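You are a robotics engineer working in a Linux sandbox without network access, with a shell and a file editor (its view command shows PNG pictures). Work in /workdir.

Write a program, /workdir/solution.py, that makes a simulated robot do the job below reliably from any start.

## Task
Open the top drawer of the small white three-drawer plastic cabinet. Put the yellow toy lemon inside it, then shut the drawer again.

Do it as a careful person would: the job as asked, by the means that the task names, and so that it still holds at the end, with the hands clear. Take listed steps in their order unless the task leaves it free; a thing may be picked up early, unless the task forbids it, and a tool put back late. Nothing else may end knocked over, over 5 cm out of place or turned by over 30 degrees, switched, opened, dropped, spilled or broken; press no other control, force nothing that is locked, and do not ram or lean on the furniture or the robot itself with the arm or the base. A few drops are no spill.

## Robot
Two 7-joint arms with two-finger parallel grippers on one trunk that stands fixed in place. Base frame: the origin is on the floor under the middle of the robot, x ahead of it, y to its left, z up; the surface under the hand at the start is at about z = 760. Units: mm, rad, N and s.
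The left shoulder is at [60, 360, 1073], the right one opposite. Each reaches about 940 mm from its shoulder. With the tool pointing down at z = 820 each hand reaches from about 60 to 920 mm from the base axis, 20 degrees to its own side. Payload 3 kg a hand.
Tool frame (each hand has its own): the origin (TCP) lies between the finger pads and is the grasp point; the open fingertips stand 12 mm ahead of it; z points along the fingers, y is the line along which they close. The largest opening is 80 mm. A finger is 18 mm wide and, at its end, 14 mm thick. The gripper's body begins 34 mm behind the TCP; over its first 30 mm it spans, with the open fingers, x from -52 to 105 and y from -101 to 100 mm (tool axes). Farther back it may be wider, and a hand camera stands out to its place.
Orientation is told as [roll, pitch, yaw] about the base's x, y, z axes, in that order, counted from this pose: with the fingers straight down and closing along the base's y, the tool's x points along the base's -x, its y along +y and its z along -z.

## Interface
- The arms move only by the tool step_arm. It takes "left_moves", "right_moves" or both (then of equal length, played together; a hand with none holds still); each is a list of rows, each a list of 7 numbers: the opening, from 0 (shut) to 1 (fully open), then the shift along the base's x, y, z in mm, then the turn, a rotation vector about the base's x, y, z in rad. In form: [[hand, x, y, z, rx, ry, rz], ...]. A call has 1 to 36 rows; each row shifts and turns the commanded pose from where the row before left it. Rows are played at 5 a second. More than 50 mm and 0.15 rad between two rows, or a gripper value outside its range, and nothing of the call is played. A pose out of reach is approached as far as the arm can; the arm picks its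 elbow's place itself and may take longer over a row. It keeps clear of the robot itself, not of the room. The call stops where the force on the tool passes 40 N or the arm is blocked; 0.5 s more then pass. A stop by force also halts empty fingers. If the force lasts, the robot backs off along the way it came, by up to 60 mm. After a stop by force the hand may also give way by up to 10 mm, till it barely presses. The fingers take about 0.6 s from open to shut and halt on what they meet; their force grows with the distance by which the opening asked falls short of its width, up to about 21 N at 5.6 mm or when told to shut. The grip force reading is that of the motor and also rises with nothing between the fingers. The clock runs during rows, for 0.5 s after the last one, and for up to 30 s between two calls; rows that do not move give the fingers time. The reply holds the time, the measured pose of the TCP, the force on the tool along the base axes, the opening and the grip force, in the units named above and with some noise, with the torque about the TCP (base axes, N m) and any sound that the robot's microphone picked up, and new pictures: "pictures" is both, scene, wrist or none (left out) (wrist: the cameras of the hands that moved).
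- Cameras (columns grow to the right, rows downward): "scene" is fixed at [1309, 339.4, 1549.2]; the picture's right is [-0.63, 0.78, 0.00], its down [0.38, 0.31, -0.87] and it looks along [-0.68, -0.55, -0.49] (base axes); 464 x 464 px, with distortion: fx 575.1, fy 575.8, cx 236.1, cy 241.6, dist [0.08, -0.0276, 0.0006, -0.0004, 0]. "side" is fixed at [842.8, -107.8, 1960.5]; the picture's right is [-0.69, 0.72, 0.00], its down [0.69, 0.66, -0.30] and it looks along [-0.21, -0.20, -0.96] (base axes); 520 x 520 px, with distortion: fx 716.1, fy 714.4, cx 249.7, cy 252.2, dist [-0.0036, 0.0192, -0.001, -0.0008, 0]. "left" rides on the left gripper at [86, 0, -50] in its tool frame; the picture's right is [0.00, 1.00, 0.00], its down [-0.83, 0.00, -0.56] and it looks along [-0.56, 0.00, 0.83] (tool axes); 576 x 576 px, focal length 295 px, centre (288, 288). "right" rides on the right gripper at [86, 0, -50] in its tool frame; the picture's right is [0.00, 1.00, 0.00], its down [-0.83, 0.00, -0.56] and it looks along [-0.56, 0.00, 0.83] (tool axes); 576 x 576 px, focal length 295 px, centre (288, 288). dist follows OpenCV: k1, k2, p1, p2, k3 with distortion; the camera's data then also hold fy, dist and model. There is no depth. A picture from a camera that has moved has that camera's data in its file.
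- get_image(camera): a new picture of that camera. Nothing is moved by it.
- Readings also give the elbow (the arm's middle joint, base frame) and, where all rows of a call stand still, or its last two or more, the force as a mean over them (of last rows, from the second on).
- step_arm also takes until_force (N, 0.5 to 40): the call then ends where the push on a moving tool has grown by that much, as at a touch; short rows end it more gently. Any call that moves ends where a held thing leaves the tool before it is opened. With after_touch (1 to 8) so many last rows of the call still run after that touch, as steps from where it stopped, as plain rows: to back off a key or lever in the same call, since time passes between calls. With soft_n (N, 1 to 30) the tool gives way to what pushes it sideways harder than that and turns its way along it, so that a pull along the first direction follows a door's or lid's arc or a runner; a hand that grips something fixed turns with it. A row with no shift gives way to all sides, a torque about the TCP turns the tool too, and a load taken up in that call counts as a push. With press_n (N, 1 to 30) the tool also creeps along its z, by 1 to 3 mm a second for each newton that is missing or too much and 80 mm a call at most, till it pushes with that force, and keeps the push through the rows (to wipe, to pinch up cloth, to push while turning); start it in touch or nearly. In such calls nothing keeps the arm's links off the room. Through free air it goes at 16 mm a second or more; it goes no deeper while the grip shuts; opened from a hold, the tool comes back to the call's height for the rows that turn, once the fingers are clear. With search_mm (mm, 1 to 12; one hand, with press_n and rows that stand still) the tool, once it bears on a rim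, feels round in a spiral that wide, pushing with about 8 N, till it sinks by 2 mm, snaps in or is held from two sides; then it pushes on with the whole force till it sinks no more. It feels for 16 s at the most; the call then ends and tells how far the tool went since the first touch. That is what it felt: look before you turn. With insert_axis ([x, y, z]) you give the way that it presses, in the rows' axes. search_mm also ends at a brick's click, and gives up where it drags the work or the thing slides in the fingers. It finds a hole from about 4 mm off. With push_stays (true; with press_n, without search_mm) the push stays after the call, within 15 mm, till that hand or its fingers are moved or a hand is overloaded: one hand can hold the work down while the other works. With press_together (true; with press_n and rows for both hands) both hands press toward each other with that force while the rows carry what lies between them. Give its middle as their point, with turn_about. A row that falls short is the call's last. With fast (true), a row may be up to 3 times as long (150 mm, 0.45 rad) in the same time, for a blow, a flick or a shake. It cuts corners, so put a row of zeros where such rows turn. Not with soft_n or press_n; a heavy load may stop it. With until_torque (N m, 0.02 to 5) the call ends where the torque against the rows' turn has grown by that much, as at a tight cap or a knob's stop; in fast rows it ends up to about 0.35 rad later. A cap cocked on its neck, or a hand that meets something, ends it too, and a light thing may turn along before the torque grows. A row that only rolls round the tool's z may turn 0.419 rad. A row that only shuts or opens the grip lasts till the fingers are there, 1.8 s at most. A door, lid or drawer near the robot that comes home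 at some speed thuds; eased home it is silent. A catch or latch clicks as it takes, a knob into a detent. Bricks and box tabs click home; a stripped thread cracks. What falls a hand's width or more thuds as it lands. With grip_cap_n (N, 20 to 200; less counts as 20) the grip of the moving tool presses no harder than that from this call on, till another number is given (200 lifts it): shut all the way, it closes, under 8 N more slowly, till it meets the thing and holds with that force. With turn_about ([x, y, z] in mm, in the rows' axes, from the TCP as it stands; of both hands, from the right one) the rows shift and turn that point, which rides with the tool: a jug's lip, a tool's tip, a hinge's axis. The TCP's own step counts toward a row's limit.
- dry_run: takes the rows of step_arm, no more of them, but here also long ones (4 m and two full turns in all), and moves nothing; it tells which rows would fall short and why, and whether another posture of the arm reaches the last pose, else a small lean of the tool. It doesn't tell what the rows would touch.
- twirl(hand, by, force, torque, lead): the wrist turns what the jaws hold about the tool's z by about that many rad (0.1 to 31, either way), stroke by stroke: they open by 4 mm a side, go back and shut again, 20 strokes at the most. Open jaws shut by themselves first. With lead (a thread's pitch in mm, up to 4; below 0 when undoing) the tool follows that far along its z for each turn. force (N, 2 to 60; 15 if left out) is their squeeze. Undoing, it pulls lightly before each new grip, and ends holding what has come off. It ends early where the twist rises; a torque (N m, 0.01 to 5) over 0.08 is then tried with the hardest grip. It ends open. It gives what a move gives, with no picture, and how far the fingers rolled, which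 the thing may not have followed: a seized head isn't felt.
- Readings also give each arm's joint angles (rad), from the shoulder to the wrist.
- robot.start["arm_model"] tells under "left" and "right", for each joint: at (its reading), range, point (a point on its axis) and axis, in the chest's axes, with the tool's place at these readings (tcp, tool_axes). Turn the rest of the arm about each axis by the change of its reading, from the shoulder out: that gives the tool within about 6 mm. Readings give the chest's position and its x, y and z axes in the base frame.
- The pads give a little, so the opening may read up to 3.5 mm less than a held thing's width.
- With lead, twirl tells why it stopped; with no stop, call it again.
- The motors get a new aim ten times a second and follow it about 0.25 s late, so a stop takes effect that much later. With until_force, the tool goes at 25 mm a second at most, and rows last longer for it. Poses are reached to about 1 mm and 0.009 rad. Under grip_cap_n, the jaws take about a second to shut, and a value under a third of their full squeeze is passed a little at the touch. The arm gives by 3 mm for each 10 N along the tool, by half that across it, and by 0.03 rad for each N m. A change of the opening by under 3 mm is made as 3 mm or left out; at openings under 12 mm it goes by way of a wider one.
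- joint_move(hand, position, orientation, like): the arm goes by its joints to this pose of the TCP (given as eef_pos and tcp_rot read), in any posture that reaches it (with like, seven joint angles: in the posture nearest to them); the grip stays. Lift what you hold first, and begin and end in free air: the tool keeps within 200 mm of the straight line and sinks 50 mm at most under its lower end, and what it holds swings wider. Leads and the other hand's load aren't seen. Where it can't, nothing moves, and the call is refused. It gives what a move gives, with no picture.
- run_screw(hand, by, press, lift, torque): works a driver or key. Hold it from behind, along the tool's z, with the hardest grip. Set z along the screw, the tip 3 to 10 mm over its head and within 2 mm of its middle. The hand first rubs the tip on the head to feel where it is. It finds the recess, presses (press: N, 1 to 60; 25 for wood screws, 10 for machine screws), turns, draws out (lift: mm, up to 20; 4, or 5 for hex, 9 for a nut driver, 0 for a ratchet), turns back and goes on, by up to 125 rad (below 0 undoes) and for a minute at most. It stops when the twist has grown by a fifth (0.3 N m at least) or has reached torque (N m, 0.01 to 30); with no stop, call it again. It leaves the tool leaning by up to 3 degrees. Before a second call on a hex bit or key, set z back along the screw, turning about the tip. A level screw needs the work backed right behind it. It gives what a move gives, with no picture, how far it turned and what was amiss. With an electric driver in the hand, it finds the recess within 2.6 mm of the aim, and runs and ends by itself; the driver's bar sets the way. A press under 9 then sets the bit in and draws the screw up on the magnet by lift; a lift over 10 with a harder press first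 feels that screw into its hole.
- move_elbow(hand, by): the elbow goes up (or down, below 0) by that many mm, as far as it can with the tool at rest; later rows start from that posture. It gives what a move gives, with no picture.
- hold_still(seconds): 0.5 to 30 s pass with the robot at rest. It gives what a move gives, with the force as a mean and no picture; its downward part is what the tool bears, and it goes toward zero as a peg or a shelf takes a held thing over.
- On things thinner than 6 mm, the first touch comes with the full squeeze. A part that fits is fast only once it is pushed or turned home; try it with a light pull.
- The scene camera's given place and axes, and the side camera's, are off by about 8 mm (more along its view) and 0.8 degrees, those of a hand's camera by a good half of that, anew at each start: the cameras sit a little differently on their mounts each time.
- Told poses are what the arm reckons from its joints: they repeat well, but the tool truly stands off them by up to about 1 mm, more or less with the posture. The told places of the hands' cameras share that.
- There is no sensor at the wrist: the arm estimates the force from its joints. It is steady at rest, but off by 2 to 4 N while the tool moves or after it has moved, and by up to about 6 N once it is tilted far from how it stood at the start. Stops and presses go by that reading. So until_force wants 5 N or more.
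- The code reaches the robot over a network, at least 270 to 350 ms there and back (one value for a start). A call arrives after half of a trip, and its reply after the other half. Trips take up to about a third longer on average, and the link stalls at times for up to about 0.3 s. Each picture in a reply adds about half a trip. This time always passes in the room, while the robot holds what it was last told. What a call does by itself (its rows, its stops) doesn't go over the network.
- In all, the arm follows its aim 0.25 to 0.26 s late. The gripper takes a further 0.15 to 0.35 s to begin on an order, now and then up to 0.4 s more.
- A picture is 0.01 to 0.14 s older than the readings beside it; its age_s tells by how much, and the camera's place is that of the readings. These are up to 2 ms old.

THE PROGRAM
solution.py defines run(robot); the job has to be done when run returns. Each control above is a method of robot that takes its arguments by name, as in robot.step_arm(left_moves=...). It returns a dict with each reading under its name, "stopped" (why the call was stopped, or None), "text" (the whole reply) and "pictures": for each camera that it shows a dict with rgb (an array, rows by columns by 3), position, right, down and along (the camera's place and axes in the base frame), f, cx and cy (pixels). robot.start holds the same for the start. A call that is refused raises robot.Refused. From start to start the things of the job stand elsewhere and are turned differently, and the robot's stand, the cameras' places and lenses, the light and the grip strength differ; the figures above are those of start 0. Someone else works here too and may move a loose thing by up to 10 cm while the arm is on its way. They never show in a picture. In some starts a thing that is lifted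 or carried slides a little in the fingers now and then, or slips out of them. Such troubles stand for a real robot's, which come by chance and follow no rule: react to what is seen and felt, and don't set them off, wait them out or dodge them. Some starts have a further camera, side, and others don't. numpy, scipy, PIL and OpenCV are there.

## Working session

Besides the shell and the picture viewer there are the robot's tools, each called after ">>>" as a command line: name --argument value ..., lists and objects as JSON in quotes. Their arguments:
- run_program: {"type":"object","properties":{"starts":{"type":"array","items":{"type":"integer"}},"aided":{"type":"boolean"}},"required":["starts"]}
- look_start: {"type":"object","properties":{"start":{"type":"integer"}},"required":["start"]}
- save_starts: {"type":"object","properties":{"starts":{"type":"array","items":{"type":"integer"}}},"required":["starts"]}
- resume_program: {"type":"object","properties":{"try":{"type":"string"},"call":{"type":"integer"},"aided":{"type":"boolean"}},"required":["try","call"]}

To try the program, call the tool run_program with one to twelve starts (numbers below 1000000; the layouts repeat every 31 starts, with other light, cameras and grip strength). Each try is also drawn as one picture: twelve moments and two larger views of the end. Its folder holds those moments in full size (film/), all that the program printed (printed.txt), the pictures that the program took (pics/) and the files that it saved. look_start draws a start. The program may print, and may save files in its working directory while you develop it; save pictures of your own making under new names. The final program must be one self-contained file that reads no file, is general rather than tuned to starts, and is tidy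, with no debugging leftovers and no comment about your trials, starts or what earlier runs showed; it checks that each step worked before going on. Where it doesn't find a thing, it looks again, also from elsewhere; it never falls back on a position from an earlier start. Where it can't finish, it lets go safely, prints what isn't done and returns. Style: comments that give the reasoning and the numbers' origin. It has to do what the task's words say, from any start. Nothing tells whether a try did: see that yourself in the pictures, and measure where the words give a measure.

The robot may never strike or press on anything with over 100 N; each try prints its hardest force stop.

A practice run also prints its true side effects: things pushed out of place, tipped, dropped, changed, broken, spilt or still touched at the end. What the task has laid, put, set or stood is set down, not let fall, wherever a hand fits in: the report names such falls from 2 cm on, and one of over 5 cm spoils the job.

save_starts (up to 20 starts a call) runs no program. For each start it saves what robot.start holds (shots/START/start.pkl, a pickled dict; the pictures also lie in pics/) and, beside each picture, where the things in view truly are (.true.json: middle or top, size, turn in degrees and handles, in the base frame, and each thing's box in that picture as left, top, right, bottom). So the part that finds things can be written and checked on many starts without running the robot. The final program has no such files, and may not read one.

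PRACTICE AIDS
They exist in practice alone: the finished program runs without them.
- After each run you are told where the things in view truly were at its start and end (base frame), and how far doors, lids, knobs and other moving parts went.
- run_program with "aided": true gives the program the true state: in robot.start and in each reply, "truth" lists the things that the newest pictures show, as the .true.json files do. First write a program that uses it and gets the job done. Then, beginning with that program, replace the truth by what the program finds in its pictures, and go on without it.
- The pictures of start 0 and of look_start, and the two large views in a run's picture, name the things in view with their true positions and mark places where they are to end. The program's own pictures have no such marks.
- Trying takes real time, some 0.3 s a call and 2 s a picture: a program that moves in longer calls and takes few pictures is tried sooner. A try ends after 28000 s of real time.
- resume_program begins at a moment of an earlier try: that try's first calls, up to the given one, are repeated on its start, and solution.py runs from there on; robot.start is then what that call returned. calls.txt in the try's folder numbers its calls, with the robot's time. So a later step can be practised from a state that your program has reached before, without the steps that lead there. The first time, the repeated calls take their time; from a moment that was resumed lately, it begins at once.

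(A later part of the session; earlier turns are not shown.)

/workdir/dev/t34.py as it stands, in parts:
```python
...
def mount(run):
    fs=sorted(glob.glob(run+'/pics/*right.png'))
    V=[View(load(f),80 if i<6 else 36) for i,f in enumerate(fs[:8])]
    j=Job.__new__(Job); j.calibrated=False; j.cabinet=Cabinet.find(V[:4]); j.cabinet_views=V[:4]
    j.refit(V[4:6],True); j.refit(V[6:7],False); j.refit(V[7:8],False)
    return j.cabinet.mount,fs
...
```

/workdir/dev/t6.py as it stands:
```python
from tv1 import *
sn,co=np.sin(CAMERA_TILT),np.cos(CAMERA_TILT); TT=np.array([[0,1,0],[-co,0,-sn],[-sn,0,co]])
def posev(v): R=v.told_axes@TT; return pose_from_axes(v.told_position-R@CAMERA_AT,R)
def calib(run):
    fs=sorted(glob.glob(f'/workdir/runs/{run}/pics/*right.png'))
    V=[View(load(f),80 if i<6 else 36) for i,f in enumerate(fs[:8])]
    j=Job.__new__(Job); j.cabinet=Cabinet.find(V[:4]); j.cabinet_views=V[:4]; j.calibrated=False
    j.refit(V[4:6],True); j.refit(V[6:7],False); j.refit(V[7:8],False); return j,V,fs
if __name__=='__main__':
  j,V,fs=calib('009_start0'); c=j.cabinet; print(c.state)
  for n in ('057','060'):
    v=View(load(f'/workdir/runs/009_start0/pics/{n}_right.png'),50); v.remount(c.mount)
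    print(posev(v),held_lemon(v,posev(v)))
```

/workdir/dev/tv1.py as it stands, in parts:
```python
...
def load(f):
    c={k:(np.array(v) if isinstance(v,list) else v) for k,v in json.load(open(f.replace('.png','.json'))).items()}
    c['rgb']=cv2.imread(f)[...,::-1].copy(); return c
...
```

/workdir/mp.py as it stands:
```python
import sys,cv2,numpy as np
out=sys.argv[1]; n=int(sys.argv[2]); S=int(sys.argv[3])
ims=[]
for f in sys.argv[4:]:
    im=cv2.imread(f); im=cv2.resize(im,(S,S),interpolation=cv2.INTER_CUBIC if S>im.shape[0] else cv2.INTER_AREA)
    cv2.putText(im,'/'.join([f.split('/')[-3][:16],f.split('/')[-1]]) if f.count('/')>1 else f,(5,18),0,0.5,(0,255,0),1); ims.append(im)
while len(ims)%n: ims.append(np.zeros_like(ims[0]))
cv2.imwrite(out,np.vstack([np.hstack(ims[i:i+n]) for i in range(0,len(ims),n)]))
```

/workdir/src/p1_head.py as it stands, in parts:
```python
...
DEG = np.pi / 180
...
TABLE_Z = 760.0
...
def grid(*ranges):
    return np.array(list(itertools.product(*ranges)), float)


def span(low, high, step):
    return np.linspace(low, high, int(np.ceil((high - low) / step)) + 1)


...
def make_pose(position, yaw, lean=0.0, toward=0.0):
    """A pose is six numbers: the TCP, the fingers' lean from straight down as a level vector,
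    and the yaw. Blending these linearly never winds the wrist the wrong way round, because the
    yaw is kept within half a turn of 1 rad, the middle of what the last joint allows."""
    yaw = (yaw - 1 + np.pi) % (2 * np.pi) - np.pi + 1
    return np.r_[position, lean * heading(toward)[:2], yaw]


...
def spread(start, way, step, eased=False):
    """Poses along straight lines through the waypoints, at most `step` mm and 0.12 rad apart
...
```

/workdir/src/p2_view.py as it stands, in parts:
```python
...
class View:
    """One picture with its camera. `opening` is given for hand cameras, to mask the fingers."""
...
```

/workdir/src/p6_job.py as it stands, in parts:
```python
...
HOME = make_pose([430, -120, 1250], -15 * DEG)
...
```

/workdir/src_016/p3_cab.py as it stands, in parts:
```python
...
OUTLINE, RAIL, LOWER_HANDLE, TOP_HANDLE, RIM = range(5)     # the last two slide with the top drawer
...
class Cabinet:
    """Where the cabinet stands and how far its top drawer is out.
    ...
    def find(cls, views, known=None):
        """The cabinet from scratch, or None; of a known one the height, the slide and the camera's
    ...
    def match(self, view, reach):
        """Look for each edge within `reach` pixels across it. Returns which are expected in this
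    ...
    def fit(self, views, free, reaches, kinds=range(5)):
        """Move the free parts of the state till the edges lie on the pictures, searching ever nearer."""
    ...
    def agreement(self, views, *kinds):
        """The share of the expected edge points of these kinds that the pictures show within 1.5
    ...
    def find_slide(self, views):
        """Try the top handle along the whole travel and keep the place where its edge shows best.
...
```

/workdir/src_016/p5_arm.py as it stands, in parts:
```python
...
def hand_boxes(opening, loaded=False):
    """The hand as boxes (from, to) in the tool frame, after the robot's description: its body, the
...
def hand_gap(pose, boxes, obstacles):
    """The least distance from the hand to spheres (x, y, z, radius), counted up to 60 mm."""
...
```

>>> run_program --starts '[20011,31337,47001,52014,66123,77777,88010,91234,123456,234567,345678,456789]'

```text
start 20011: the program ran to its end; ended at 202 s after 70 calls; force stops 0; side effects: none; picture: runs/018_start20011/film.png
truly, at the start (base frame, mm): top plastic drawer middle [1052.0, -334.0, 976.0], slid to 0.0 (shut 0.0, open 210.0); toy lemon middle [613.0, -368.0, 785.0], turned 14.0 degrees; side camera plug middle [466.0, -512.0, 1231.0], turned -90.0 degrees; side depth camera middle [441.0, -487.0, 1262.0], turned to 27.0 degrees (shut 0.0, open 55.0); camera pan head middle [423.0, -502.0, 1215.0], turned to -0.0 degrees (shut 0.0, open 35.0); side camera cable middle [406.0, -578.0, 922.0]; memory stick middle [339.0, -429.0, 839.0], turned -90.0 degrees; recorder cable plug middle [334.0, -489.0, 839.0], turned -90.0 degrees
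truly, at the end (base frame, mm): top plastic drawer middle [1052.0, -333.0, 976.0], slid to -0.0 (shut 0.0, open 210.0); toy lemon middle [952.0, -322.0, 988.0], turned 42.0 degrees; top plastic drawer inside top [1020.0, -297.0, 963.0], turned -138.0 degrees; tilt lock knob middle [413.0, -485.0, 1233.0], turned to 0.0 degrees (shut 0.0, open 90.0); side depth camera middle [441.0, -487.0, 1262.0], turned to 27.0 degrees (shut 0.0, open 55.0); camera pan head middle [423.0, -502.0, 1215.0], turned to -0.0 degrees (shut 0.0, open 35.0); side camera plug middle [466.0, -512.0, 1231.0], turned -90.0 degrees
truly, parts that move: top plastic drawer slides from 0 (shut) to 210 (open) mm: 0 at the start, 0 to 197.4 on the way, -0 at the end; side depth camera turns from 0 (shut) to 55 (open) degrees: 27 at the start, 27 to 27 on the way, 27 at the end; camera pan head turns from 0 (shut) to 35 (open) degrees: -0 at the start, -0 to -0 on the way, -0 at the end; middle plastic drawer slides from 0 (shut) to 210 (open) mm: 0 at the start, 0 to 0 on the way, 0 at the end; bottom plastic drawer slides from 0 (shut) to 210 (open) mm: 0 at the start, 0 to 0 on the way, 0 at the end; recorder power switch turns from -11 (shut) to 11 (open) degrees: -11 at the start, -11 to -11 on the way, -11 at the end; record button slides from 0 (shut) to 2 (open) mm: -0 at the start, -0 to -0 on the way, -0 at the end; tilt lock knob turns from 0 (shut) to 90 (open) degrees: 0 at the start, 0 to 0 on the way, 0 at the end
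The top drawer is 195.7 mm out.
The lemon lies in the drawer.
The top drawer is 0.0 mm out.
Done: the lemon is in the top drawer and the drawer is shut.

start 31337: the program ran to its end; ended at 205 s after 71 calls; force stops 0; side effects: none; picture: runs/018_start31337/film.png
truly, at the start (base frame, mm): top plastic drawer middle [1052.0, -284.0, 976.0], slid to 0.0 (shut 0.0, open 210.0); toy lemon middle [557.0, -217.0, 785.0], turned 40.0 degrees; side camera plug middle [466.0, -462.0, 1231.0], turned -90.0 degrees; side depth camera middle [441.0, -437.0, 1262.0], turned to 27.0 degrees (shut 0.0, open 55.0); camera pan head middle [423.0, -452.0, 1215.0], turned to -0.0 degrees (shut 0.0, open 35.0); side camera cable middle [407.0, -528.0, 922.0]; toy eggplant middle [572.0, 3.0, 776.0], turned -81.0 degrees; small screwdriver middle [736.0, 48.0, 767.0], turned -43.0 degrees; toy carrot middle [636.0, -78.0, 780.0], turned -20.0 degrees; marker middle [731.0, -72.0, 769.0], turned -124.0 degrees
truly, at the end (base frame, mm): top plastic drawer middle [1053.0, -284.0, 976.0], slid to 0.0 (shut 0.0, open 210.0); toy lemon middle [955.0, -271.0, 988.0], turned 45.0 degrees; top plastic drawer inside top [1021.0, -248.0, 963.0], turned -138.0 degrees; side depth camera middle [441.0, -437.0, 1262.0], turned to 27.0 degrees (shut 0.0, open 55.0); camera pan head middle [423.0, -452.0, 1215.0], turned to -0.0 degrees (shut 0.0, open 35.0); side camera plug middle [466.0, -462.0, 1231.0], turned -90.0 degrees; pan lock knob middle [430.0, -473.0, 1212.0], turned to 0.0 degrees (shut 0.0, open 90.0)
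truly, parts that move: top plastic drawer slides from 0 (shut) to 210 (open) mm: 0 at the start, 0 to 197.5 on the way, 0 at the end; side depth camera turns from 0 (shut) to 55 (open) degrees: 27 at the start, 27 to 27 on the way, 27 at the end; camera pan head turns from 0 (shut) to 35 (open) degrees: -0 at the start, -0 to -0 on the way, -0 at the end; middle plastic drawer slides from 0 (shut) to 210 (open) mm: 0 at the start, 0 to 0 on the way, 0 at the end; bottom plastic drawer slides from 0 (shut) to 210 (open) mm: 0 at the start, 0 to 0 on the way, 0 at the end; recorder power switch turns from -11 (shut) to 11 (open) degrees: -11 at the start, -11 to -11 on the way, -11 at the end; record button slides from 0 (shut) to 2 (open) mm: -0 at the start, -0 to -0 on the way, -0 at the end; pan lock knob turns from 0 (shut) to 90 (open) degrees: 0 at the start, 0 to 0 on the way, 0 at the end
The top drawer is 196.9 mm out.
The lemon lies in the drawer.
The top drawer is 0.4 mm out.
Done: the lemon is in the top drawer and the drawer is shut.

start 47001: the program ran to its end; ended at 198 s after 64 calls; force stops 0; side effects: none; picture: runs/018_start47001/film.png
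truly, at the start (base frame, mm): top plastic drawer middle [1052.0, -334.0, 976.0], slid to 0.0 (shut 0.0, open 210.0); toy lemon middle [522.0, -378.0, 785.0], turned -114.0 degrees; tilt lock knob middle [413.0, -485.0, 1233.0], turned to 0.0 degrees (shut 0.0, open 90.0); side depth camera middle [441.0, -487.0, 1262.0], turned to 27.0 degrees (shut 0.0, open 55.0); camera pan head middle [423.0, -502.0, 1215.0], turned to -0.0 degrees (shut 0.0, open 35.0); side camera plug middle [466.0, -512.0, 1231.0], turned -90.0 degrees; pan lock knob middle [430.0, -523.0, 1212.0], turned to 0.0 degrees (shut 0.0, open 90.0); side camera cable middle [406.0, -578.0, 922.0]; memory stick middle [339.0, -429.0, 839.0], turned -90.0 degrees; toy eggplant middle [572.0, -47.0, 776.0], turned -81.0 degrees; recorder cable plug middle [334.0, -489.0, 839.0], turned -90.0 degrees
truly, at the end (base frame, mm): top plastic drawer middle [1052.0, -333.0, 976.0], slid to 0.5 (shut 0.0, open 210.0); toy lemon middle [960.0, -306.0, 988.0], turned -141.0 degrees; top plastic drawer inside top [1020.0, -298.0, 963.0], turned -138.0 degrees; tilt lock knob middle [413.0, -485.0, 1233.0], turned to 0.0 degrees (shut 0.0, open 90.0); side depth camera middle [441.0, -487.0, 1262.0], turned to 27.0 degrees (shut 0.0, open 55.0); camera pan head middle [423.0, -502.0, 1215.0], turned to -0.0 degrees (shut 0.0, open 35.0); side camera plug middle [466.0, -512.0, 1231.0], turned -90.0 degrees; pan lock knob middle [430.0, -523.0, 1212.0], turned to 0.0 degrees (shut 0.0, open 90.0)
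truly, parts that move: top plastic drawer slides from 0 (shut) to 210 (open) mm: 0 at the start, 0 to 197.5 on the way, 0.5 at the end; tilt lock knob turns from 0 (shut) to 90 (open) degrees: 0 at the start, 0 to 0 on the way, 0 at the end; side depth camera turns from 0 (shut) to 55 (open) degrees: 27 at the start, 27 to 27 on the way, 27 at the end; camera pan head turns from 0 (shut) to 35 (open) degrees: -0 at the start, -0 to -0 on the way, -0 at the end; pan lock knob turns from 0 (shut) to 90 (open) degrees: 0 at the start, 0 to 0 on the way, 0 at the end; middle plastic drawer slides from 0 (shut) to 210 (open) mm: 0 at the start, 0 to 0.1 on the way, 0.1 at the end; bottom plastic drawer slides from 0 (shut) to 210 (open) mm: 0 at the start, 0 to 0.1 on the way, 0.1 at the end; recorder power switch turns from -11 (shut) to 11 (open) degrees: -11 at the start, -11 to -11 on the way, -11 at the end
The top drawer is 196.7 mm out.
The lemon lies in the drawer.
The top drawer is 0.0 mm out.
Done: the lemon is in the top drawer and the drawer is shut.

start 52014: the program ran to its end; ended at 201 s after 70 calls; force stops 0; side effects: none; picture: runs/018_start52014/film.png
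truly, at the start (base frame, mm): top plastic drawer middle [1052.0, -284.0, 976.0], slid to 0.0 (shut 0.0, open 210.0); toy lemon middle [557.0, -217.0, 785.0], turned 40.0 degrees; top plastic drawer inside top [1020.0, -248.0, 963.0], turned -138.0 degrees; side camera plug middle [466.0, -462.0, 1231.0], turned -90.0 degrees; side depth camera middle [441.0, -437.0, 1262.0], turned to 27.0 degrees (shut 0.0, open 55.0); camera pan head middle [423.0, -452.0, 1215.0], turned to -0.0 degrees (shut 0.0, open 35.0); pan lock knob middle [430.0, -473.0, 1212.0], turned to 0.0 degrees (shut 0.0, open 90.0); side camera cable middle [407.0, -528.0, 922.0]; toy eggplant middle [572.0, 3.0, 776.0], turned -81.0 degrees
truly, at the end (base frame, mm): top plastic drawer middle [1053.0, -285.0, 976.0], slid to -0.0 (shut 0.0, open 210.0); toy lemon middle [959.0, -278.0, 988.0], turned 42.0 degrees; top plastic drawer inside top [1021.0, -249.0, 963.0], turned -138.0 degrees; side depth camera middle [441.0, -437.0, 1262.0], turned to 27.0 degrees (shut 0.0, open 55.0); camera pan head middle [423.0, -452.0, 1215.0], turned to -0.0 degrees (shut 0.0, open 35.0); side camera plug middle [466.0, -462.0, 1231.0], turned -90.0 degrees; pan lock knob middle [430.0, -473.0, 1212.0], turned to 0.0 degrees (shut 0.0, open 90.0)
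truly, parts that move: top plastic drawer slides from 0 (shut) to 210 (open) mm: 0 at the start, 0 to 196.4 on the way, -0 at the end; side depth camera turns from 0 (shut) to 55 (open) degrees: 27 at the start, 27 to 27 on the way, 27 at the end; camera pan head turns from 0 (shut) to 35 (open) degrees: -0 at the start, -0 to -0 on the way, -0 at the end; pan lock knob turns from 0 (shut) to 90 (open) degrees: 0 at the start, 0 to 0 on the way, 0 at the end; middle plastic drawer slides from 0 (shut) to 210 (open) mm: 0 at the start, 0 to 0.1 on the way, 0.1 at the end; bottom plastic drawer slides from 0 (shut) to 210 (open) mm: 0 at the start, 0 to 0.1 on the way, 0.1 at the end; recorder power switch turns from -11 (shut) to 11 (open) degrees: -11 at the start, -11 to -11 on the way, -11 at the end
The top drawer is 196.3 mm out.
The lemon lies in the drawer.
The top drawer is 0.7 mm out.
Done: the lemon is in the top drawer and the drawer is shut.

start 66123: the program ran to its end; ended at 196 s after 66 calls; force stops 0; side effects: none; picture: runs/018_start66123/film.png
truly, at the start (base frame, mm): top plastic drawer middle [1052.0, -384.0, 976.0], slid to 0.0 (shut 0.0, open 210.0); toy lemon middle [572.0, -366.0, 785.0], turned -22.0 degrees; side camera plug middle [466.0, -562.0, 1231.0], turned -90.0 degrees; side depth camera middle [441.0, -537.0, 1262.0], turned to 27.0 degrees (shut 0.0, open 55.0); camera pan head middle [423.0, -552.0, 1215.0], turned to -0.0 degrees (shut 0.0, open 35.0); pan lock knob middle [430.0, -573.0, 1212.0], turned to 0.0 degrees (shut 0.0, open 90.0); side camera cable middle [407.0, -628.0, 922.0]; memory stick middle [339.0, -479.0, 839.0], turned -90.0 degrees; recorder cable plug middle [334.0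, -539.0, 839.0], turned -90.0 degrees
truly, at the end (base frame, mm): top plastic drawer middle [1053.0, -384.0, 976.0], slid to -0.0 (shut 0.0, open 210.0); toy lemon middle [953.0, -372.0, 988.0], turned 42.0 degrees; top plastic drawer inside top [1021.0, -348.0, 963.0], turned -138.0 degrees; side depth camera middle [441.0, -537.0, 1262.0], turned to 27.0 degrees (shut 0.0, open 55.0); camera pan head middle [423.0, -552.0, 1215.0], turned to -0.0 degrees (shut 0.0, open 35.0); side camera plug middle [466.0, -562.0, 1231.0], turned -90.0 degrees
truly, parts that move: top plastic drawer slides from 0 (shut) to 210 (open) mm: 0 at the start, 0 to 197.3 on the way, -0 at the end; side depth camera turns from 0 (shut) to 55 (open) degrees: 27 at the start, 27 to 27 on the way, 27 at the end; camera pan head turns from 0 (shut) to 35 (open) degrees: -0 at the start, -0 to -0 on the way, -0 at the end; pan lock knob turns from 0 (shut) to 90 (open) degrees: 0 at the start, 0 to 0 on the way, 0 at the end; middle plastic drawer slides from 0 (shut) to 210 (open) mm: 0 at the start, 0 to 0 on the way, 0 at the end; bottom plastic drawer slides from 0 (shut) to 210 (open) mm: 0 at the start, 0 to 0 on the way, 0 at the end; record button slides from 0 (shut) to 2 (open) mm: -0 at the start, -0 to -0 on the way, -0 at the end
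The top drawer is 196.0 mm out.
The lemon lies in the drawer.
The top drawer is 0.0 mm out.
Done: the lemon is in the top drawer and the drawer is shut.

start 77777: the program ran to its end; ended at 207 s after 65 calls; force stops 0; side effects: none; picture: runs/018_start77777/film.png
truly, at the start (base frame, mm): top plastic drawer middle [1052.0, -334.0, 976.0], slid to 0.0 (shut 0.0, open 210.0); toy lemon middle [504.0, -388.0, 785.0], turned -2.0 degrees; top plastic drawer inside top [1020.0, -298.0, 963.0], turned -138.0 degrees; side camera cable middle [406.0, -578.0, 922.0]; memory stick middle [339.0, -429.0, 839.0], turned -90.0 degrees; recorder cable plug middle [334.0, -489.0, 839.0], turned -90.0 degrees
truly, at the end (base frame, mm): top plastic drawer middle [1054.0, -336.0, 976.0], slid to -0.0 (shut 0.0, open 210.0); toy lemon middle [962.0, -318.0, 988.0], turned 46.0 degrees; top plastic drawer inside top [1022.0, -300.0, 963.0], turned -138.0 degrees; tilt lock knob middle [413.0, -485.0, 1233.0], turned to 0.0 degrees (shut 0.0, open 90.0); side depth camera middle [441.0, -487.0, 1262.0], turned to 27.0 degrees (shut 0.0, open 55.0); camera pan head middle [423.0, -502.0, 1215.0], turned to -0.0 degrees (shut 0.0, open 35.0); side camera plug middle [466.0, -512.0, 1231.0], turned -90.0 degrees; pan lock knob middle [430.0, -523.0, 1212.0], turned to 0.0 degrees (shut 0.0, open 90.0)
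truly, parts that move: top plastic drawer slides from 0 (shut) to 210 (open) mm: 0 at the start, 0 to 197.8 on the way, -0 at the end; middle plastic drawer slides from 0 (shut) to 210 (open) mm: 0 at the start, 0 to 0 on the way, 0 at the end; bottom plastic drawer slides from 0 (shut) to 210 (open) mm: 0 at the start, 0 to 0 on the way, 0 at the end; recorder power switch turns from -11 (shut) to 11 (open) degrees: -11 at the start, -11 to -11 on the way, -11 at the end; record button slides from 0 (shut) to 2 (open) mm: -0 at the start, -0 to -0 on the way, -0 at the end; tilt lock knob turns from 0 (shut) to 90 (open) degrees: 0 at the start, 0 to 0 on the way, 0 at the end; side depth camera turns from 0 (shut) to 55 (open) degrees: 27 at the start, 27 to 27 on the way, 27 at the end; camera pan head turns from 0 (shut) to 35 (open) degrees: -0 at the start, -0 to -0 on the way, -0 at the end
The top drawer is 198.0 mm out.
The lemon lies in the drawer.
The top drawer is 0.0 mm out.
Done: the lemon is in the top drawer and the drawer is shut.

start 88010: the program ran to its end; ended at 192 s after 67 calls; force stops 0; side effects: none; picture: runs/018_start88010/film.png
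truly, at the start (base frame, mm): top plastic drawer middle [1052.0, -284.0, 976.0], slid to 0.0 (shut 0.0, open 210.0); toy lemon middle [499.0, -247.0, 785.0], turned -141.0 degrees; top plastic drawer inside top [1020.0, -248.0, 963.0], turned -138.0 degrees; camera pan head middle [423.0, -452.0, 1215.0], turned to -0.0 degrees (shut 0.0, open 35.0); side camera cable middle [406.0, -528.0, 922.0]; memory stick middle [339.0, -379.0, 839.0], turned -90.0 degrees; recorder cable plug middle [334.0, -439.0, 839.0], turned -90.0 degrees
truly, at the end (base frame, mm): top plastic drawer middle [1053.0, -285.0, 976.0], slid to 0.0 (shut 0.0, open 210.0); toy lemon middle [938.0, -276.0, 988.0], turned -140.0 degrees; top plastic drawer inside top [1021.0, -249.0, 963.0], turned -138.0 degrees; tilt lock knob middle [413.0, -435.0, 1233.0], turned to 0.0 degrees (shut 0.0, open 90.0); side depth camera middle [441.0, -437.0, 1262.0], turned to 27.0 degrees (shut 0.0, open 55.0); camera pan head middle [423.0, -452.0, 1215.0], turned to -0.0 degrees (shut 0.0, open 35.0)
truly, parts that move: top plastic drawer slides from 0 (shut) to 210 (open) mm: 0 at the start, 0 to 196.8 on the way, 0 at the end; camera pan head turns from 0 (shut) to 35 (open) degrees: -0 at the start, -0 to -0 on the way, -0 at the end; middle plastic drawer slides from 0 (shut) to 210 (open) mm: 0 at the start, 0 to 0 on the way, 0 at the end; bottom plastic drawer slides from 0 (shut) to 210 (open) mm: 0 at the start, 0 to 0 on the way, 0 at the end; recorder power switch turns from -11 (shut) to 11 (open) degrees: -11 at the start, -11 to -11 on the way, -11 at the end; record button slides from 0 (shut) to 2 (open) mm: -0 at the start, -0 to -0 on the way, -0 at the end; tilt lock knob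 turns from 0 (shut) to 90 (open) degrees: 0 at the start, 0 to 0 on the way, 0 at the end; side depth camera turns from 0 (shut) to 55 (open) degrees: 27 at the start, 27 to 27 on the way, 27 at the end
The top drawer is 196.3 mm out.
The lemon lies in the drawer.
The top drawer is 0.9 mm out.
Done: the lemon is in the top drawer and the drawer is shut.

start 91234: the program ran to its end; ended at 196 s after 68 calls; force stops 0; side effects: none; picture: runs/018_start91234/film.png
truly, at the start (base frame, mm): top plastic drawer middle [1052.0, -284.0, 976.0], slid to 0.0 (shut 0.0, open 210.0); toy lemon middle [499.0, -247.0, 785.0], turned -140.0 degrees; top plastic drawer inside top [1020.0, -248.0, 963.0], turned -138.0 degrees; side depth camera middle [441.0, -437.0, 1262.0], turned to 27.0 degrees (shut 0.0, open 55.0); camera pan head middle [423.0, -452.0, 1215.0], turned to -0.0 degrees (shut 0.0, open 35.0); side camera cable middle [407.0, -528.0, 922.0]; memory stick middle [339.0, -379.0, 839.0], turned -90.0 degrees; recorder cable plug middle [334.0, -439.0, 839.0], turned -90.0 degrees; coffee pod middle [744.0, -193.0, 782.0], turned -65.0 degrees
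truly, at the end (base frame, mm): top plastic drawer middle [1052.0, -284.0, 976.0], slid to 0.0 (shut 0.0, open 210.0); toy lemon middle [957.0, -262.0, 988.0], turned -136.0 degrees; top plastic drawer inside top [1020.0, -249.0, 963.0], turned -138.0 degrees; tilt lock knob middle [413.0, -435.0, 1233.0], turned to 0.0 degrees (shut 0.0, open 90.0); side depth camera middle [441.0, -437.0, 1262.0], turned to 27.0 degrees (shut 0.0, open 55.0); camera pan head middle [423.0, -452.0, 1215.0], turned to -0.0 degrees (shut 0.0, open 35.0); side camera plug middle [466.0, -462.0, 1231.0], turned -90.0 degrees; pan lock knob middle [430.0, -473.0, 1212.0], turned to 0.0 degrees (shut 0.0, open 90.0)
truly, parts that move: top plastic drawer slides from 0 (shut) to 210 (open) mm: 0 at the start, 0 to 196.5 on the way, 0 at the end; side depth camera turns from 0 (shut) to 55 (open) degrees: 27 at the start, 27 to 27 on the way, 27 at the end; camera pan head turns from 0 (shut) to 35 (open) degrees: -0 at the start, -0 to -0 on the way, -0 at the end; middle plastic drawer slides from 0 (shut) to 210 (open) mm: 0 at the start, 0 to 0 on the way, 0 at the end; bottom plastic drawer slides from 0 (shut) to 210 (open) mm: 0 at the start, 0 to 0 on the way, 0 at the end; recorder power switch turns from -11 (shut) to 11 (open) degrees: -11 at the start, -11 to -11 on the way, -11 at the end; record button slides from 0 (shut) to 2 (open) mm: -0 at the start, -0 to -0 on the way, -0 at the end; tilt lock knob turns from 0 (shut) to 90 (open) degrees: 0 at the start, 0 to 0 on the way, 0 at the end
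The top drawer is 195.3 mm out.
The lemon lies in the drawer.
The top drawer is 1.6 mm out.
Done: the lemon is in the top drawer and the drawer is shut.

start 123456: the program ran to its end; ended at 203 s after 69 calls; force stops 0; side effects: none; picture: runs/018_start123456/film.png
truly, at the start (base frame, mm): top plastic drawer middle [1052.0, -334.0, 976.0], slid to 0.0 (shut 0.0, open 210.0); toy lemon middle [599.0, -317.0, 785.0], turned -164.0 degrees; side depth camera middle [441.0, -487.0, 1262.0], turned to 27.0 degrees (shut 0.0, open 55.0); side camera plug middle [466.0, -512.0, 1231.0], turned -90.0 degrees; tilt lock knob middle [413.0, -485.0, 1233.0], turned to 0.0 degrees (shut 0.0, open 90.0); camera pan head middle [423.0, -502.0, 1215.0], turned to -0.0 degrees (shut 0.0, open 35.0); pan lock knob middle [430.0, -523.0, 1212.0], turned to 0.0 degrees (shut 0.0, open 90.0); side camera cable middle [406.0, -578.0, 922.0]; toy eggplant middle [572.0, -47.0, 776.0], turned -81.0 degrees; memory stick middle [339.0, -429.0, 839.0], turned -90.0 degrees
truly, at the end (base frame, mm): top plastic drawer middle [1051.0, -333.0, 976.0], slid to 0.0 (shut 0.0, open 210.0); toy lemon middle [952.0, -324.0, 988.0], turned -141.0 degrees; top plastic drawer inside top [1019.0, -298.0, 963.0], turned -138.0 degrees; side depth camera middle [441.0, -487.0, 1262.0], turned to 27.0 degrees (shut 0.0, open 55.0); camera pan head middle [423.0, -502.0, 1215.0], turned to -0.0 degrees (shut 0.0, open 35.0); side camera plug middle [466.0, -512.0, 1231.0], turned -90.0 degrees; pan lock knob middle [430.0, -523.0, 1212.0], turned to 0.0 degrees (shut 0.0, open 90.0)
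truly, parts that move: top plastic drawer slides from 0 (shut) to 210 (open) mm: 0 at the start, 0 to 196.8 on the way, 0 at the end; side depth camera turns from 0 (shut) to 55 (open) degrees: 27 at the start, 27 to 27 on the way, 27 at the end; tilt lock knob turns from 0 (shut) to 90 (open) degrees: 0 at the start, 0 to 0 on the way, 0 at the end; camera pan head turns from 0 (shut) to 35 (open) degrees: -0 at the start, -0 to -0 on the way, -0 at the end; pan lock knob turns from 0 (shut) to 90 (open) degrees: 0 at the start, 0 to 0 on the way, 0 at the end; middle plastic drawer slides from 0 (shut) to 210 (open) mm: 0 at the start, 0 to 0 on the way, 0 at the end; bottom plastic drawer slides from 0 (shut) to 210 (open) mm: 0 at the start, 0 to 0 on the way, 0 at the end; recorder power switch turns from -11 (shut) to 11 (open) degrees: -11 at the start, -11 to -11 on the way, -11 at the end
The top drawer is 195.4 mm out.
The lemon lies in the drawer.
The top drawer is 0.0 mm out.
Done: the lemon is in the top drawer and the drawer is shut.

start 234567: the program ran to its end; ended at 232 s after 79 calls; force stops 0; side effects: none; picture: runs/018_start234567/film.png
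truly, at the start (base frame, mm): top plastic drawer middle [1052.0, -284.0, 976.0], slid to 0.0 (shut 0.0, open 210.0); toy lemon middle [497.0, -169.0, 785.0], turned 122.0 degrees; top plastic drawer inside top [1020.0, -248.0, 963.0], turned -138.0 degrees; pan lock knob middle [430.0, -473.0, 1212.0], turned to 0.0 degrees (shut 0.0, open 90.0); camera pan head middle [423.0, -452.0, 1215.0], turned to -0.0 degrees (shut 0.0, open 35.0); tilt lock knob middle [413.0, -435.0, 1233.0], turned to 0.0 degrees (shut 0.0, open 90.0); side camera plug middle [466.0, -462.0, 1231.0], turned -90.0 degrees; side depth camera middle [441.0, -437.0, 1262.0], turned to 27.0 degrees (shut 0.0, open 55.0); side camera cable middle [407.0, -528.0, 922.0]; record button middle [279.0, -505.0, 823.0], slid to -0.0 (shut 0.0, open 2.0); recorder cable plug middle [334.0, -439.0, 839.0], turned -90.0 degrees
truly, at the end (base frame, mm): top plastic drawer middle [1053.0, -284.0, 976.0], slid to 0.0 (shut 0.0, open 210.0); toy lemon middle [961.0, -261.0, 988.0], turned -115.0 degrees; top plastic drawer inside top [1021.0, -248.0, 963.0], turned -138.0 degrees; tilt lock knob middle [413.0, -435.0, 1233.0], turned to 0.0 degrees (shut 0.0, open 90.0); side depth camera middle [441.0, -437.0, 1262.0], turned to 27.0 degrees (shut 0.0, open 55.0); camera pan head middle [423.0, -452.0, 1215.0], turned to -0.0 degrees (shut 0.0, open 35.0); side camera plug middle [466.0, -462.0, 1231.0], turned -90.0 degrees; pan lock knob middle [430.0, -473.0, 1212.0], turned to 0.0 degrees (shut 0.0, open 90.0)
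truly, parts that move: top plastic drawer slides from 0 (shut) to 210 (open) mm: 0 at the start, 0 to 197.7 on the way, 0 at the end; pan lock knob turns from 0 (shut) to 90 (open) degrees: 0 at the start, 0 to 0 on the way, 0 at the end; camera pan head turns from 0 (shut) to 35 (open) degrees: -0 at the start, -0 to -0 on the way, -0 at the end; tilt lock knob turns from 0 (shut) to 90 (open) degrees: 0 at the start, 0 to 0 on the way, 0 at the end; side depth camera turns from 0 (shut) to 55 (open) degrees: 27 at the start, 27 to 27 on the way, 27 at the end; record button slides from 0 (shut) to 2 (open) mm: -0 at the start, -0 to -0 on the way, -0 at the end; middle plastic drawer slides from 0 (shut) to 210 (open) mm: 0 at the start, 0 to 0.1 on the way, 0.1 at the end; bottom plastic drawer slides from 0 (shut) to 210 (open) mm: 0 at the start, 0 to 0.1 on the way, 0.1 at the end
The top drawer is 197.5 mm out.
The lemon lies in the drawer.
The top drawer is 0.2 mm out.
Done: the lemon is in the top drawer and the drawer is shut.

start 345678: the program ran to its end; ended at 191 s after 66 calls; force stops 0; side effects: none; picture: runs/018_start345678/film.png
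truly, at the start (base frame, mm): top plastic drawer middle [1052.0, -284.0, 976.0], slid to 0.0 (shut 0.0, open 210.0); toy lemon middle [496.0, -104.0, 785.0], turned 162.0 degrees; camera pan head middle [423.0, -452.0, 1215.0], turned to -0.0 degrees (shut 0.0, open 35.0); side depth camera middle [441.0, -437.0, 1262.0], turned to 27.0 degrees (shut 0.0, open 55.0); side camera plug middle [466.0, -462.0, 1231.0], turned -90.0 degrees; memory stick middle [339.0, -379.0, 839.0], turned -90.0 degrees; side camera cable middle [407.0, -528.0, 922.0]; recorder cable plug middle [334.0, -439.0, 839.0], turned -90.0 degrees; recorder power switch middle [279.0, -379.0, 824.0], turned to -11.0 degrees (shut -11.0, open 11.0); camera recorder middle [305.0, -445.0, 791.0], turned -90.0 degrees; toy eggplant middle [572.0, 3.0, 776.0], turned -81.0 degrees; record button middle [279.0, -505.0, 823.0], slid to -0.0 (shut 0.0, open 2.0)
truly, at the end (base frame, mm): top plastic drawer middle [1052.0, -283.0, 976.0], slid to 0.2 (shut 0.0, open 210.0); toy lemon middle [946.0, -279.0, 988.0], turned -165.0 degrees; top plastic drawer inside top [1020.0, -247.0, 963.0], turned -138.0 degrees; side depth camera middle [441.0, -437.0, 1262.0], turned to 27.0 degrees (shut 0.0, open 55.0); camera pan head middle [423.0, -452.0, 1215.0], turned to -0.0 degrees (shut 0.0, open 35.0); side camera plug middle [466.0, -462.0, 1231.0], turned -90.0 degrees
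truly, parts that move: top plastic drawer slides from 0 (shut) to 210 (open) mm: 0 at the start, 0 to 197.6 on the way, 0.2 at the end; camera pan head turns from 0 (shut) to 35 (open) degrees: -0 at the start, -0 to -0 on the way, -0 at the end; side depth camera turns from 0 (shut) to 55 (open) degrees: 27 at the start, 27 to 27 on the way, 27 at the end; recorder power switch turns from -11 (shut) to 11 (open) degrees: -11 at the start, -11 to -11 on the way, -11 at the end; record button slides from 0 (shut) to 2 (open) mm: -0 at the start, -0 to -0 on the way, -0 at the end; middle plastic drawer slides from 0 (shut) to 210 (open) mm: 0 at the start, 0 to 0 on the way, 0 at the end; bottom plastic drawer slides from 0 (shut) to 210 (open) mm: 0 at the start, 0 to 0 on the way, 0 at the end
The top drawer is 197.6 mm out.
The lemon lies in the drawer.
The top drawer is 0.2 mm out.
Done: the lemon is in the top drawer and the drawer is shut.

start 456789: the program ran to its end; ended at 211 s after 73 calls; force stops 0; side effects: none; picture: runs/018_start456789/film.png
truly, at the start (base frame, mm): top plastic drawer middle [1052.0, -284.0, 976.0], slid to 0.0 (shut 0.0, open 210.0); toy lemon middle [519.0, -340.0, 785.0], turned 117.0 degrees; side camera cable middle [407.0, -528.0, 922.0]; memory stick middle [339.0, -379.0, 839.0], turned -90.0 degrees; recorder cable plug middle [334.0, -439.0, 839.0], turned -90.0 degrees; toy eggplant middle [572.0, 3.0, 776.0], turned -81.0 degrees; recorder power switch middle [279.0, -379.0, 824.0], turned to -11.0 degrees (shut -11.0, open 11.0); camera recorder middle [305.0, -445.0, 791.0], turned -90.0 degrees; record button middle [279.0, -505.0, 823.0], slid to -0.0 (shut 0.0, open 2.0); toy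 carrot middle [636.0, -78.0, 780.0], turned -20.0 degrees
truly, at the end (base frame, mm): top plastic drawer middle [1052.0, -283.0, 976.0], slid to 0.0 (shut 0.0, open 210.0); toy lemon middle [967.0, -257.0, 988.0], turned 55.0 degrees; tilt lock knob middle [413.0, -435.0, 1233.0], turned to 0.0 degrees (shut 0.0, open 90.0); side depth camera middle [441.0, -437.0, 1262.0], turned to 27.0 degrees (shut 0.0, open 55.0); camera pan head middle [423.0, -452.0, 1215.0], turned to -0.0 degrees (shut 0.0, open 35.0); side camera plug middle [466.0, -462.0, 1231.0], turned -90.0 degrees; pan lock knob middle [430.0, -473.0, 1212.0], turned to 0.0 degrees (shut 0.0, open 90.0)
truly, parts that move: top plastic drawer slides from 0 (shut) to 210 (open) mm: 0 at the start, 0 to 196.2 on the way, 0 at the end; recorder power switch turns from -11 (shut) to 11 (open) degrees: -11 at the start, -11 to -11 on the way, -11 at the end; record button slides from 0 (shut) to 2 (open) mm: -0 at the start, -0 to -0 on the way, -0 at the end; middle plastic drawer slides from 0 (shut) to 210 (open) mm: 0 at the start, 0 to 0.1 on the way, 0.1 at the end; bottom plastic drawer slides from 0 (shut) to 210 (open) mm: 0 at the start, 0 to 0.1 on the way, 0.1 at the end; tilt lock knob turns from 0 (shut) to 90 (open) degrees: 0 at the start, 0 to 0 on the way, 0 at the end; side depth camera turns from 0 (shut) to 55 (open) degrees: 27 at the start, 27 to 27 on the way, 27 at the end; camera pan head turns from 0 (shut) to 35 (open) degrees: -0 at the start, -0 to -0 on the way, -0 at the end
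The top drawer is 195.7 mm out.
The lemon lies in the drawer.
The top drawer is 0.0 mm out.
Done: the lemon is in the top drawer and the drawer is shut.
```

```bash
cd /workdir && awk '{printf "%s:%s%s ", $1,$2,substr($4,1,1)}' runs/018_start234567/calls.txt; echo; ls runs/018_start234567/pics | grep png | tr '\n' ' '; cat > dev/t36.py <<'EOF'
import sys; sys.path.insert(0,'/workdir/dev')
from t6 import *
for f in sorted(glob.glob(sys.argv[1]+'/pics/*right.png')):
    v=View(load(f),72); p=posev(v); print(f[-13:-10],p[:3].round(),(p[3:]/DEG).round(),end=' | ')
EOF
python3 dev/t36.py runs/018_start234567
```

```text
1:3.9s 2:4.3g 3:11.5s 4:11.9g 5:15.5j 6:18.3s 7:18.7g 8:22.1s 9:22.5g 10:27.2j 11:30.5s 12:30.8g 13:33.0s 14:33.4g 15:39.0s 16:39.4g 17:42.9s 18:43.2g 19:47.2s 20:47.6g 21:50.7s 22:51.0g 23:54.7s 24:61.6s 25:62.0g 26:65.6s 27:67.3s 28:67.7g 29:70.8s 30:73.3s 31:81.4s 32:83.2s 33:85.5s 34:88.2s 35:95.8s 36:96.2g 37:99.2s 38:99.6g 39:103.0s 40:107.3s 41:107.7g 42:111.4s 43:111.7g 44:121.0s 45:121.3g 46:126.0s 47:126.4g 48:130.2s 49:132.5s 50:136.5s 51:136.8g 52:146.6s 53:153.1s 54:153.4g 55:156.1s 56:159.1s 57:161.6s 58:165.0s 59:170.5s 60:170.8g 61:173.8s 62:174.2g 63:177.6s 64:185.7s 65:190.2s 66:192.6s 67:194.3s 68:196.3s 69:198.6s 70:206.6s 71:208.7s 72:211.3s 73:214.0s 74:215.7j 75:222.9s 76:223.3g 77:225.5s 78:225.9g 79:231.5s 
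000_left.png 000_right.png 000_scene.png 000_side.png 002_left.png 005_right.png 009_right.png 011_right.png 015_right.png 018_right.png 021_right.png 023_right.png 026_right.png 028_right.png 033_right.png 037_right.png 049_right.png 051_right.png 055_right.png 058_right.png 061_right.png 063_right.png 068_right.png 072_right.png 080_right.png 083_right.png 101_right.png 103_right.png 000 [ 317. -693. 1182.] [ 0.  0. -0.] | 005 [ 430. -121. 1252.] [  0.   0. -15.] | 009 [ 599. -191. 1282.] [ 25.  -4. -10.] | 011 [ 678.  -30. 1261.] [ 19. -16. -40.] | 015 [ 834. -128. 1208.] [ 32.  -7. -13.] | 018 [ 831. -143. 1209.] [32. -2. -4.] | 021 [ 600. -191. 1281.] [ 24.  -4. -10.] | 023 [ 679.  -30. 1261.] [ 19. -16. -40.] | 026 [ 835. -121. 1208.] [ 31.  -9. -16.] | 028 [ 831. -156. 1208.] [32.  2.  3.] | 033 [ 873.  -87. 1024.] [ 76. -49.  57.] | 037 [ 910. -128. 1024.] [ 75. -49.  57.] | 049 [ 718.   -1. 1241.] [ 29. -13. -23.] | 051 [ 739.  -50. 1260.] [25. -1. -3.] | 055 [ 429. -177. 1095.] [9. 1. 9.] | 058 [ 451. -221. 1095.] [ 6.  7. 48.] | 061 [ 516. -234.  902.] [ -8.  28. -73.] | 063 [ 505. -198.  838.] [ -9.  28. -73.] | 068 [ 516. -234.  902.] [ -9.  29. -73.] | 072 [ 819. -124. 1101.] [12.  4. 42.] | 080 [ 719.   -2. 1242.] [ 29. -13. -23.] | 083 [ 738.  -50. 1259.] [24. -1. -3.] | 101 [ 833. -129. 1209.] [ 31.  -7. -13.] | 103 [ 830. -147. 1209.] [32. -2. -3.] | 
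```

```bash
cd /workdir && python3 mp.py v/a.png 4 340 runs/018_start234567/pics/{000,005,009,011,015,018,026,061}_right.png; cat > dev/t37.py <<'EOF'
import sys; sys.path.insert(0,'/workdir/dev')
from t6 import *
fs=sorted(glob.glob('runs/018_start234567/pics/*right.png'))
V=[View(load(f),80) for f in fs[:10]]
print([None if v.table is None else v.table.round() for v in V])
def rep(t,c,W): print(t,c.state[:3],'%.2f s%.1f g%.1f'%(c.yaw/DEG,c.slide,c.glare),c.mount[:3],[round(100*c.agreement(W,k)) for k in range(5)],'OR %.2f'%c.agreement(W,0,1,4))
c0=Cabinet.find(V[:4]); rep('find',c0,V[:4])
for reaches in ((6,4),(20,12,8,5)):
    c=Cabinet(c0.state); c.fit(V[:6],c.ALL_BUT_HEIGHT,reaches,[OUTLINE]); c.find_slide(V[4:6]); print('slide',c.slide); c.fit(V[:6],c.ALL_BUT_HEIGHT,(5,3,3)); rep('refit',c,V[4:6])
EOF
python3 dev/t37.py
```

```text
[array([203., 145.,  71.], dtype=float32), array([209., 148.,  71.], dtype=float32), array([200., 141.,  67.], dtype=float32), array([197., 139.,  67.], dtype=float32), array([191., 135.,  62.], dtype=float32), array([184., 130.,  59.], dtype=float32), array([227., 161.,  78.], dtype=float32), array([223., 158.,  77.], dtype=float32), array([195., 138.,  64.], dtype=float32), array([192., 135.,  64.], dtype=float32)]
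find [1052.34 -283.81 1050.  ] 131.64 s0.0 g0.7 [4.57 0.92 8.09] [97, 99, 100, 100, 0] OR 0.97
slide 28.0
refit [1051.11 -283.65 1050.  ] 131.76 s31.3 g0.3 [1.3  1.97 7.42] [89, 97, 84, 27, 25] OR 0.85
slide 26.0
refit [1051.14 -283.65 1050.  ] 131.76 s27.1 g0.3 [1.26 2.03 7.43] [89, 97, 81, 43, 10] OR 0.84
```

View /workdir/v/a.png

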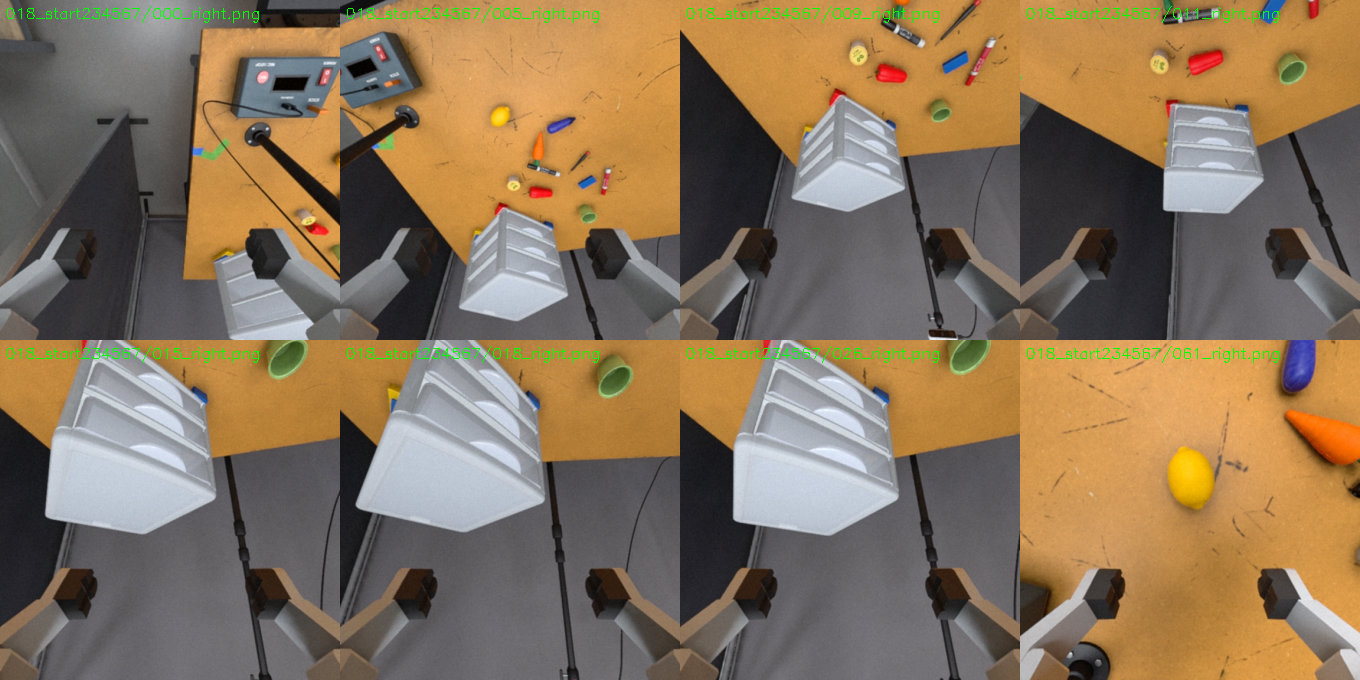

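```bash
cd /workdir && cat > dev/t38.py <<'EOF'
import sys; sys.path.insert(0,'/workdir/dev')
from t6 import *
def profile(c,W):
    c=Cabinet(c.state); out=[]
    for s in span(-4,210,2):
        c.state[4]=s; out.append(sum(np.minimum(c.match(v,2)[4],10)[c.KINDS==TOP_HANDLE].sum() for v in W))
    return np.array(out)
for d in sorted(glob.glob('runs/01[48]_*'))[int(sys.argv[1])::2]:
    fs=sorted(glob.glob(d+'/pics/*right.png')); V=[View(load(f),80) for f in fs[:6]]
    c=Cabinet.find(V[:4]); c.fit(V,c.ALL_BUT_HEIGHT,(6,4),[OUTLINE]); p=profile(c,V[4:]); s=span(-4,210,2)
    c.state[4]=0; c.fit(V,c.ALL_BUT_HEIGHT,(5,3,3))
    print(d[9:],p[:6].round(),'rival %.0f at %.0f'%(p[8:].max(),s[8:][p[8:].argmax()]),'kept: s%.1f'%c.slide,'%.2f'%c.agreement(V[4:],TOP_HANDLE,RIM))
EOF
export OMP_NUM_THREADS=1; python3 dev/t38.py 0 > v/o0.txt & python3 dev/t38.py 1 > v/o1.txt; wait; cat v/o0.txt v/o1.txt
```

```text
start113 [100. 250. 220.  60.   0.   0.] rival 104 at 38 kept: s-1.5 0.97
start115 [120. 260. 260.  80.  10.  12.] rival 137 at 38 kept: s-1.6 0.97
start117 [ 80. 280. 260.  50.  10.   5.] rival 97 at 38 kept: s-1.4 0.97
start119 [ 70. 170. 280. 130.  40.   3.] rival 112 at 38 kept: s-1.6 0.93
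start121 [100. 290. 220.  70.   0.   0.] rival 114 at 30 kept: s-1.9 1.00
start123456 [140. 300. 280.  60.  10.   5.] rival 101 at 26 kept: s-1.6 1.00
start234567 [160. 300. 120.  40.   0.   0.] rival 136 at 28 kept: s-1.8 1.00
start345678 [ 80. 280. 260.  70.   0.   9.] rival 129 at 30 kept: s-1.6 1.00
start47001 [140. 280. 220.  60.   0.   3.] rival 99 at 38 kept: s-2.0 1.00
start66123 [140. 280. 220.  30.   0.   0.] rival 113 at 32 kept: s-1.6 0.93
start88010 [ 90. 250. 210. 100.   0.   0.] rival 110 at 30 kept: s-1.0 1.00
start114 [100. 280. 200.  70.   0.   0.] rival 129 at 30 kept: s-1.4 1.00
start116 [130. 300. 270.  50.  10.   5.] rival 108 at 44 kept: s-1.9 1.00
start118 [ 70. 190. 270. 120.  50.   4.] rival 114 at 36 kept: s-2.1 0.90
start120 [ 90. 250. 230.  80.   0.   3.] rival 126 at 30 kept: s-1.6 0.93
start123 [ 80. 190. 240. 110.  20.   7.] rival 103 at 38 kept: s-1.8 0.93
start20011 [250. 300. 260. 180. 140. 100.] rival 149 at 70 kept: s-2.1 1.00
start31337 [200. 300. 240. 180. 130.  60.] rival 108 at 62 kept: s-1.6 1.00
start456789 [130. 250. 200.  70.   0.   3.] rival 114 at 28 kept: s-2.3 0.97
start52014 [ 80. 270. 150.  50.   0.   3.] rival 95 at 28 kept: s-1.4 1.00
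start77777 [ 70. 290. 270.  80.  10.   0.] rival 140 at 38 kept: s-1.7 1.00
start91234 [ 80. 180. 200. 150.  60.  30.] rival 129 at 32 kept: s-0.9 0.97
```

```bash
cd /workdir && cat > dev/t39.py <<'EOF'
import sys,re; sys.path.insert(0,'/workdir/dev')
from t6 import *
L={}
for d in sorted(glob.glob('runs/01[1-8]_*'))+sorted(glob.glob('shots/*')):
    s=int(re.findall(r'\d+',d)[-1]); c=json.load(open(d+'/pics/000_right.json'))
    L.setdefault(s%31,[]).append(np.array(c['position'])+[86,0,-50])
rod=lambda dy:np.vstack([grid([430],[-548+dy],TABLE_Z+span(0,440,10),[20]),grid([430],[-548+dy],TABLE_Z+span(450,500,25),[65])])
for k in sorted(L):
    a=np.array(L[k]); dy=100 if k in (1,2,4,12,15,17,21,27,28) else 0 if k in (0,6,22,24,30) else 50
    p=make_pose(a.mean(0),0.); q=p.copy(); q[1]=max(q[1],HOME[1])
    g=min(hand_gap(x,hand_boxes(80),rod(dy)) for x in [p]+spread(p,[q,HOME],10))
    print(k,len(a),a.mean(0).round().astype(int).tolist(),'spread',int(np.ptp(a,axis=0).max()),'gap',int(g),end=' | ' if k%2==0 else '\n')
EOF
python3 dev/t39.py
```

```text
0 4 [446, -366, 1184] spread 150 gap 15 | 1 5 [502, -328, 1202] spread 208 gap -20
2 4 [559, -320, 1220] spread 80 gap 35 | 3 4 [467, -337, 1203] spread 186 gap -6
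4 3 [421, -331, 1216] spread 147 gap -50 | 5 5 [485, -388, 1203] spread 192 gap -40
6 3 [457, -357, 1191] spread 150 gap 23 | 7 3 [420, -340, 1193] spread 110 gap -8
8 4 [427, -403, 1202] spread 407 gap -71 | 9 3 [401, -331, 1210] spread 99 gap 0
10 2 [439, -387, 1240] spread 174 gap -48 | 11 5 [452, -350, 1182] spread 179 gap -19
12 2 [484, -322, 1200] spread 200 gap -32 | 13 2 [491, -360, 1220] spread 78 gap -18
14 5 [465, -365, 1196] spread 167 gap -33 | 15 3 [523, -357, 1205] spread 81 gap -3
16 3 [506, -395, 1222] spread 111 gap -21 | 17 5 [486, -305, 1209] spread 65 gap -18
18 2 [421, -321, 1254] spread 0 gap 15 | 19 2 [477, -348, 1230] spread 127 gap -14
20 2 [542, -389, 1258] spread 74 gap 21 | 21 5 [459, -383, 1208] spread 414 gap -68
22 2 [457, -389, 1187] spread 173 gap -7 | 23 4 [498, -359, 1167] spread 144 gap -13
24 4 [479, -376, 1220] spread 112 gap 7 | 25 2 [450, -361, 1207] spread 143 gap -29
26 2 [535, -367, 1201] spread 30 gap 13 | 27 5 [514, -314, 1235] spread 168 gap -3
28 3 [483, -314, 1197] spread 168 gap -26 | 29 2 [497, -380, 1210] spread 83 gap -26
30 3 [420, -376, 1216] spread 139 gap 5 | 
```

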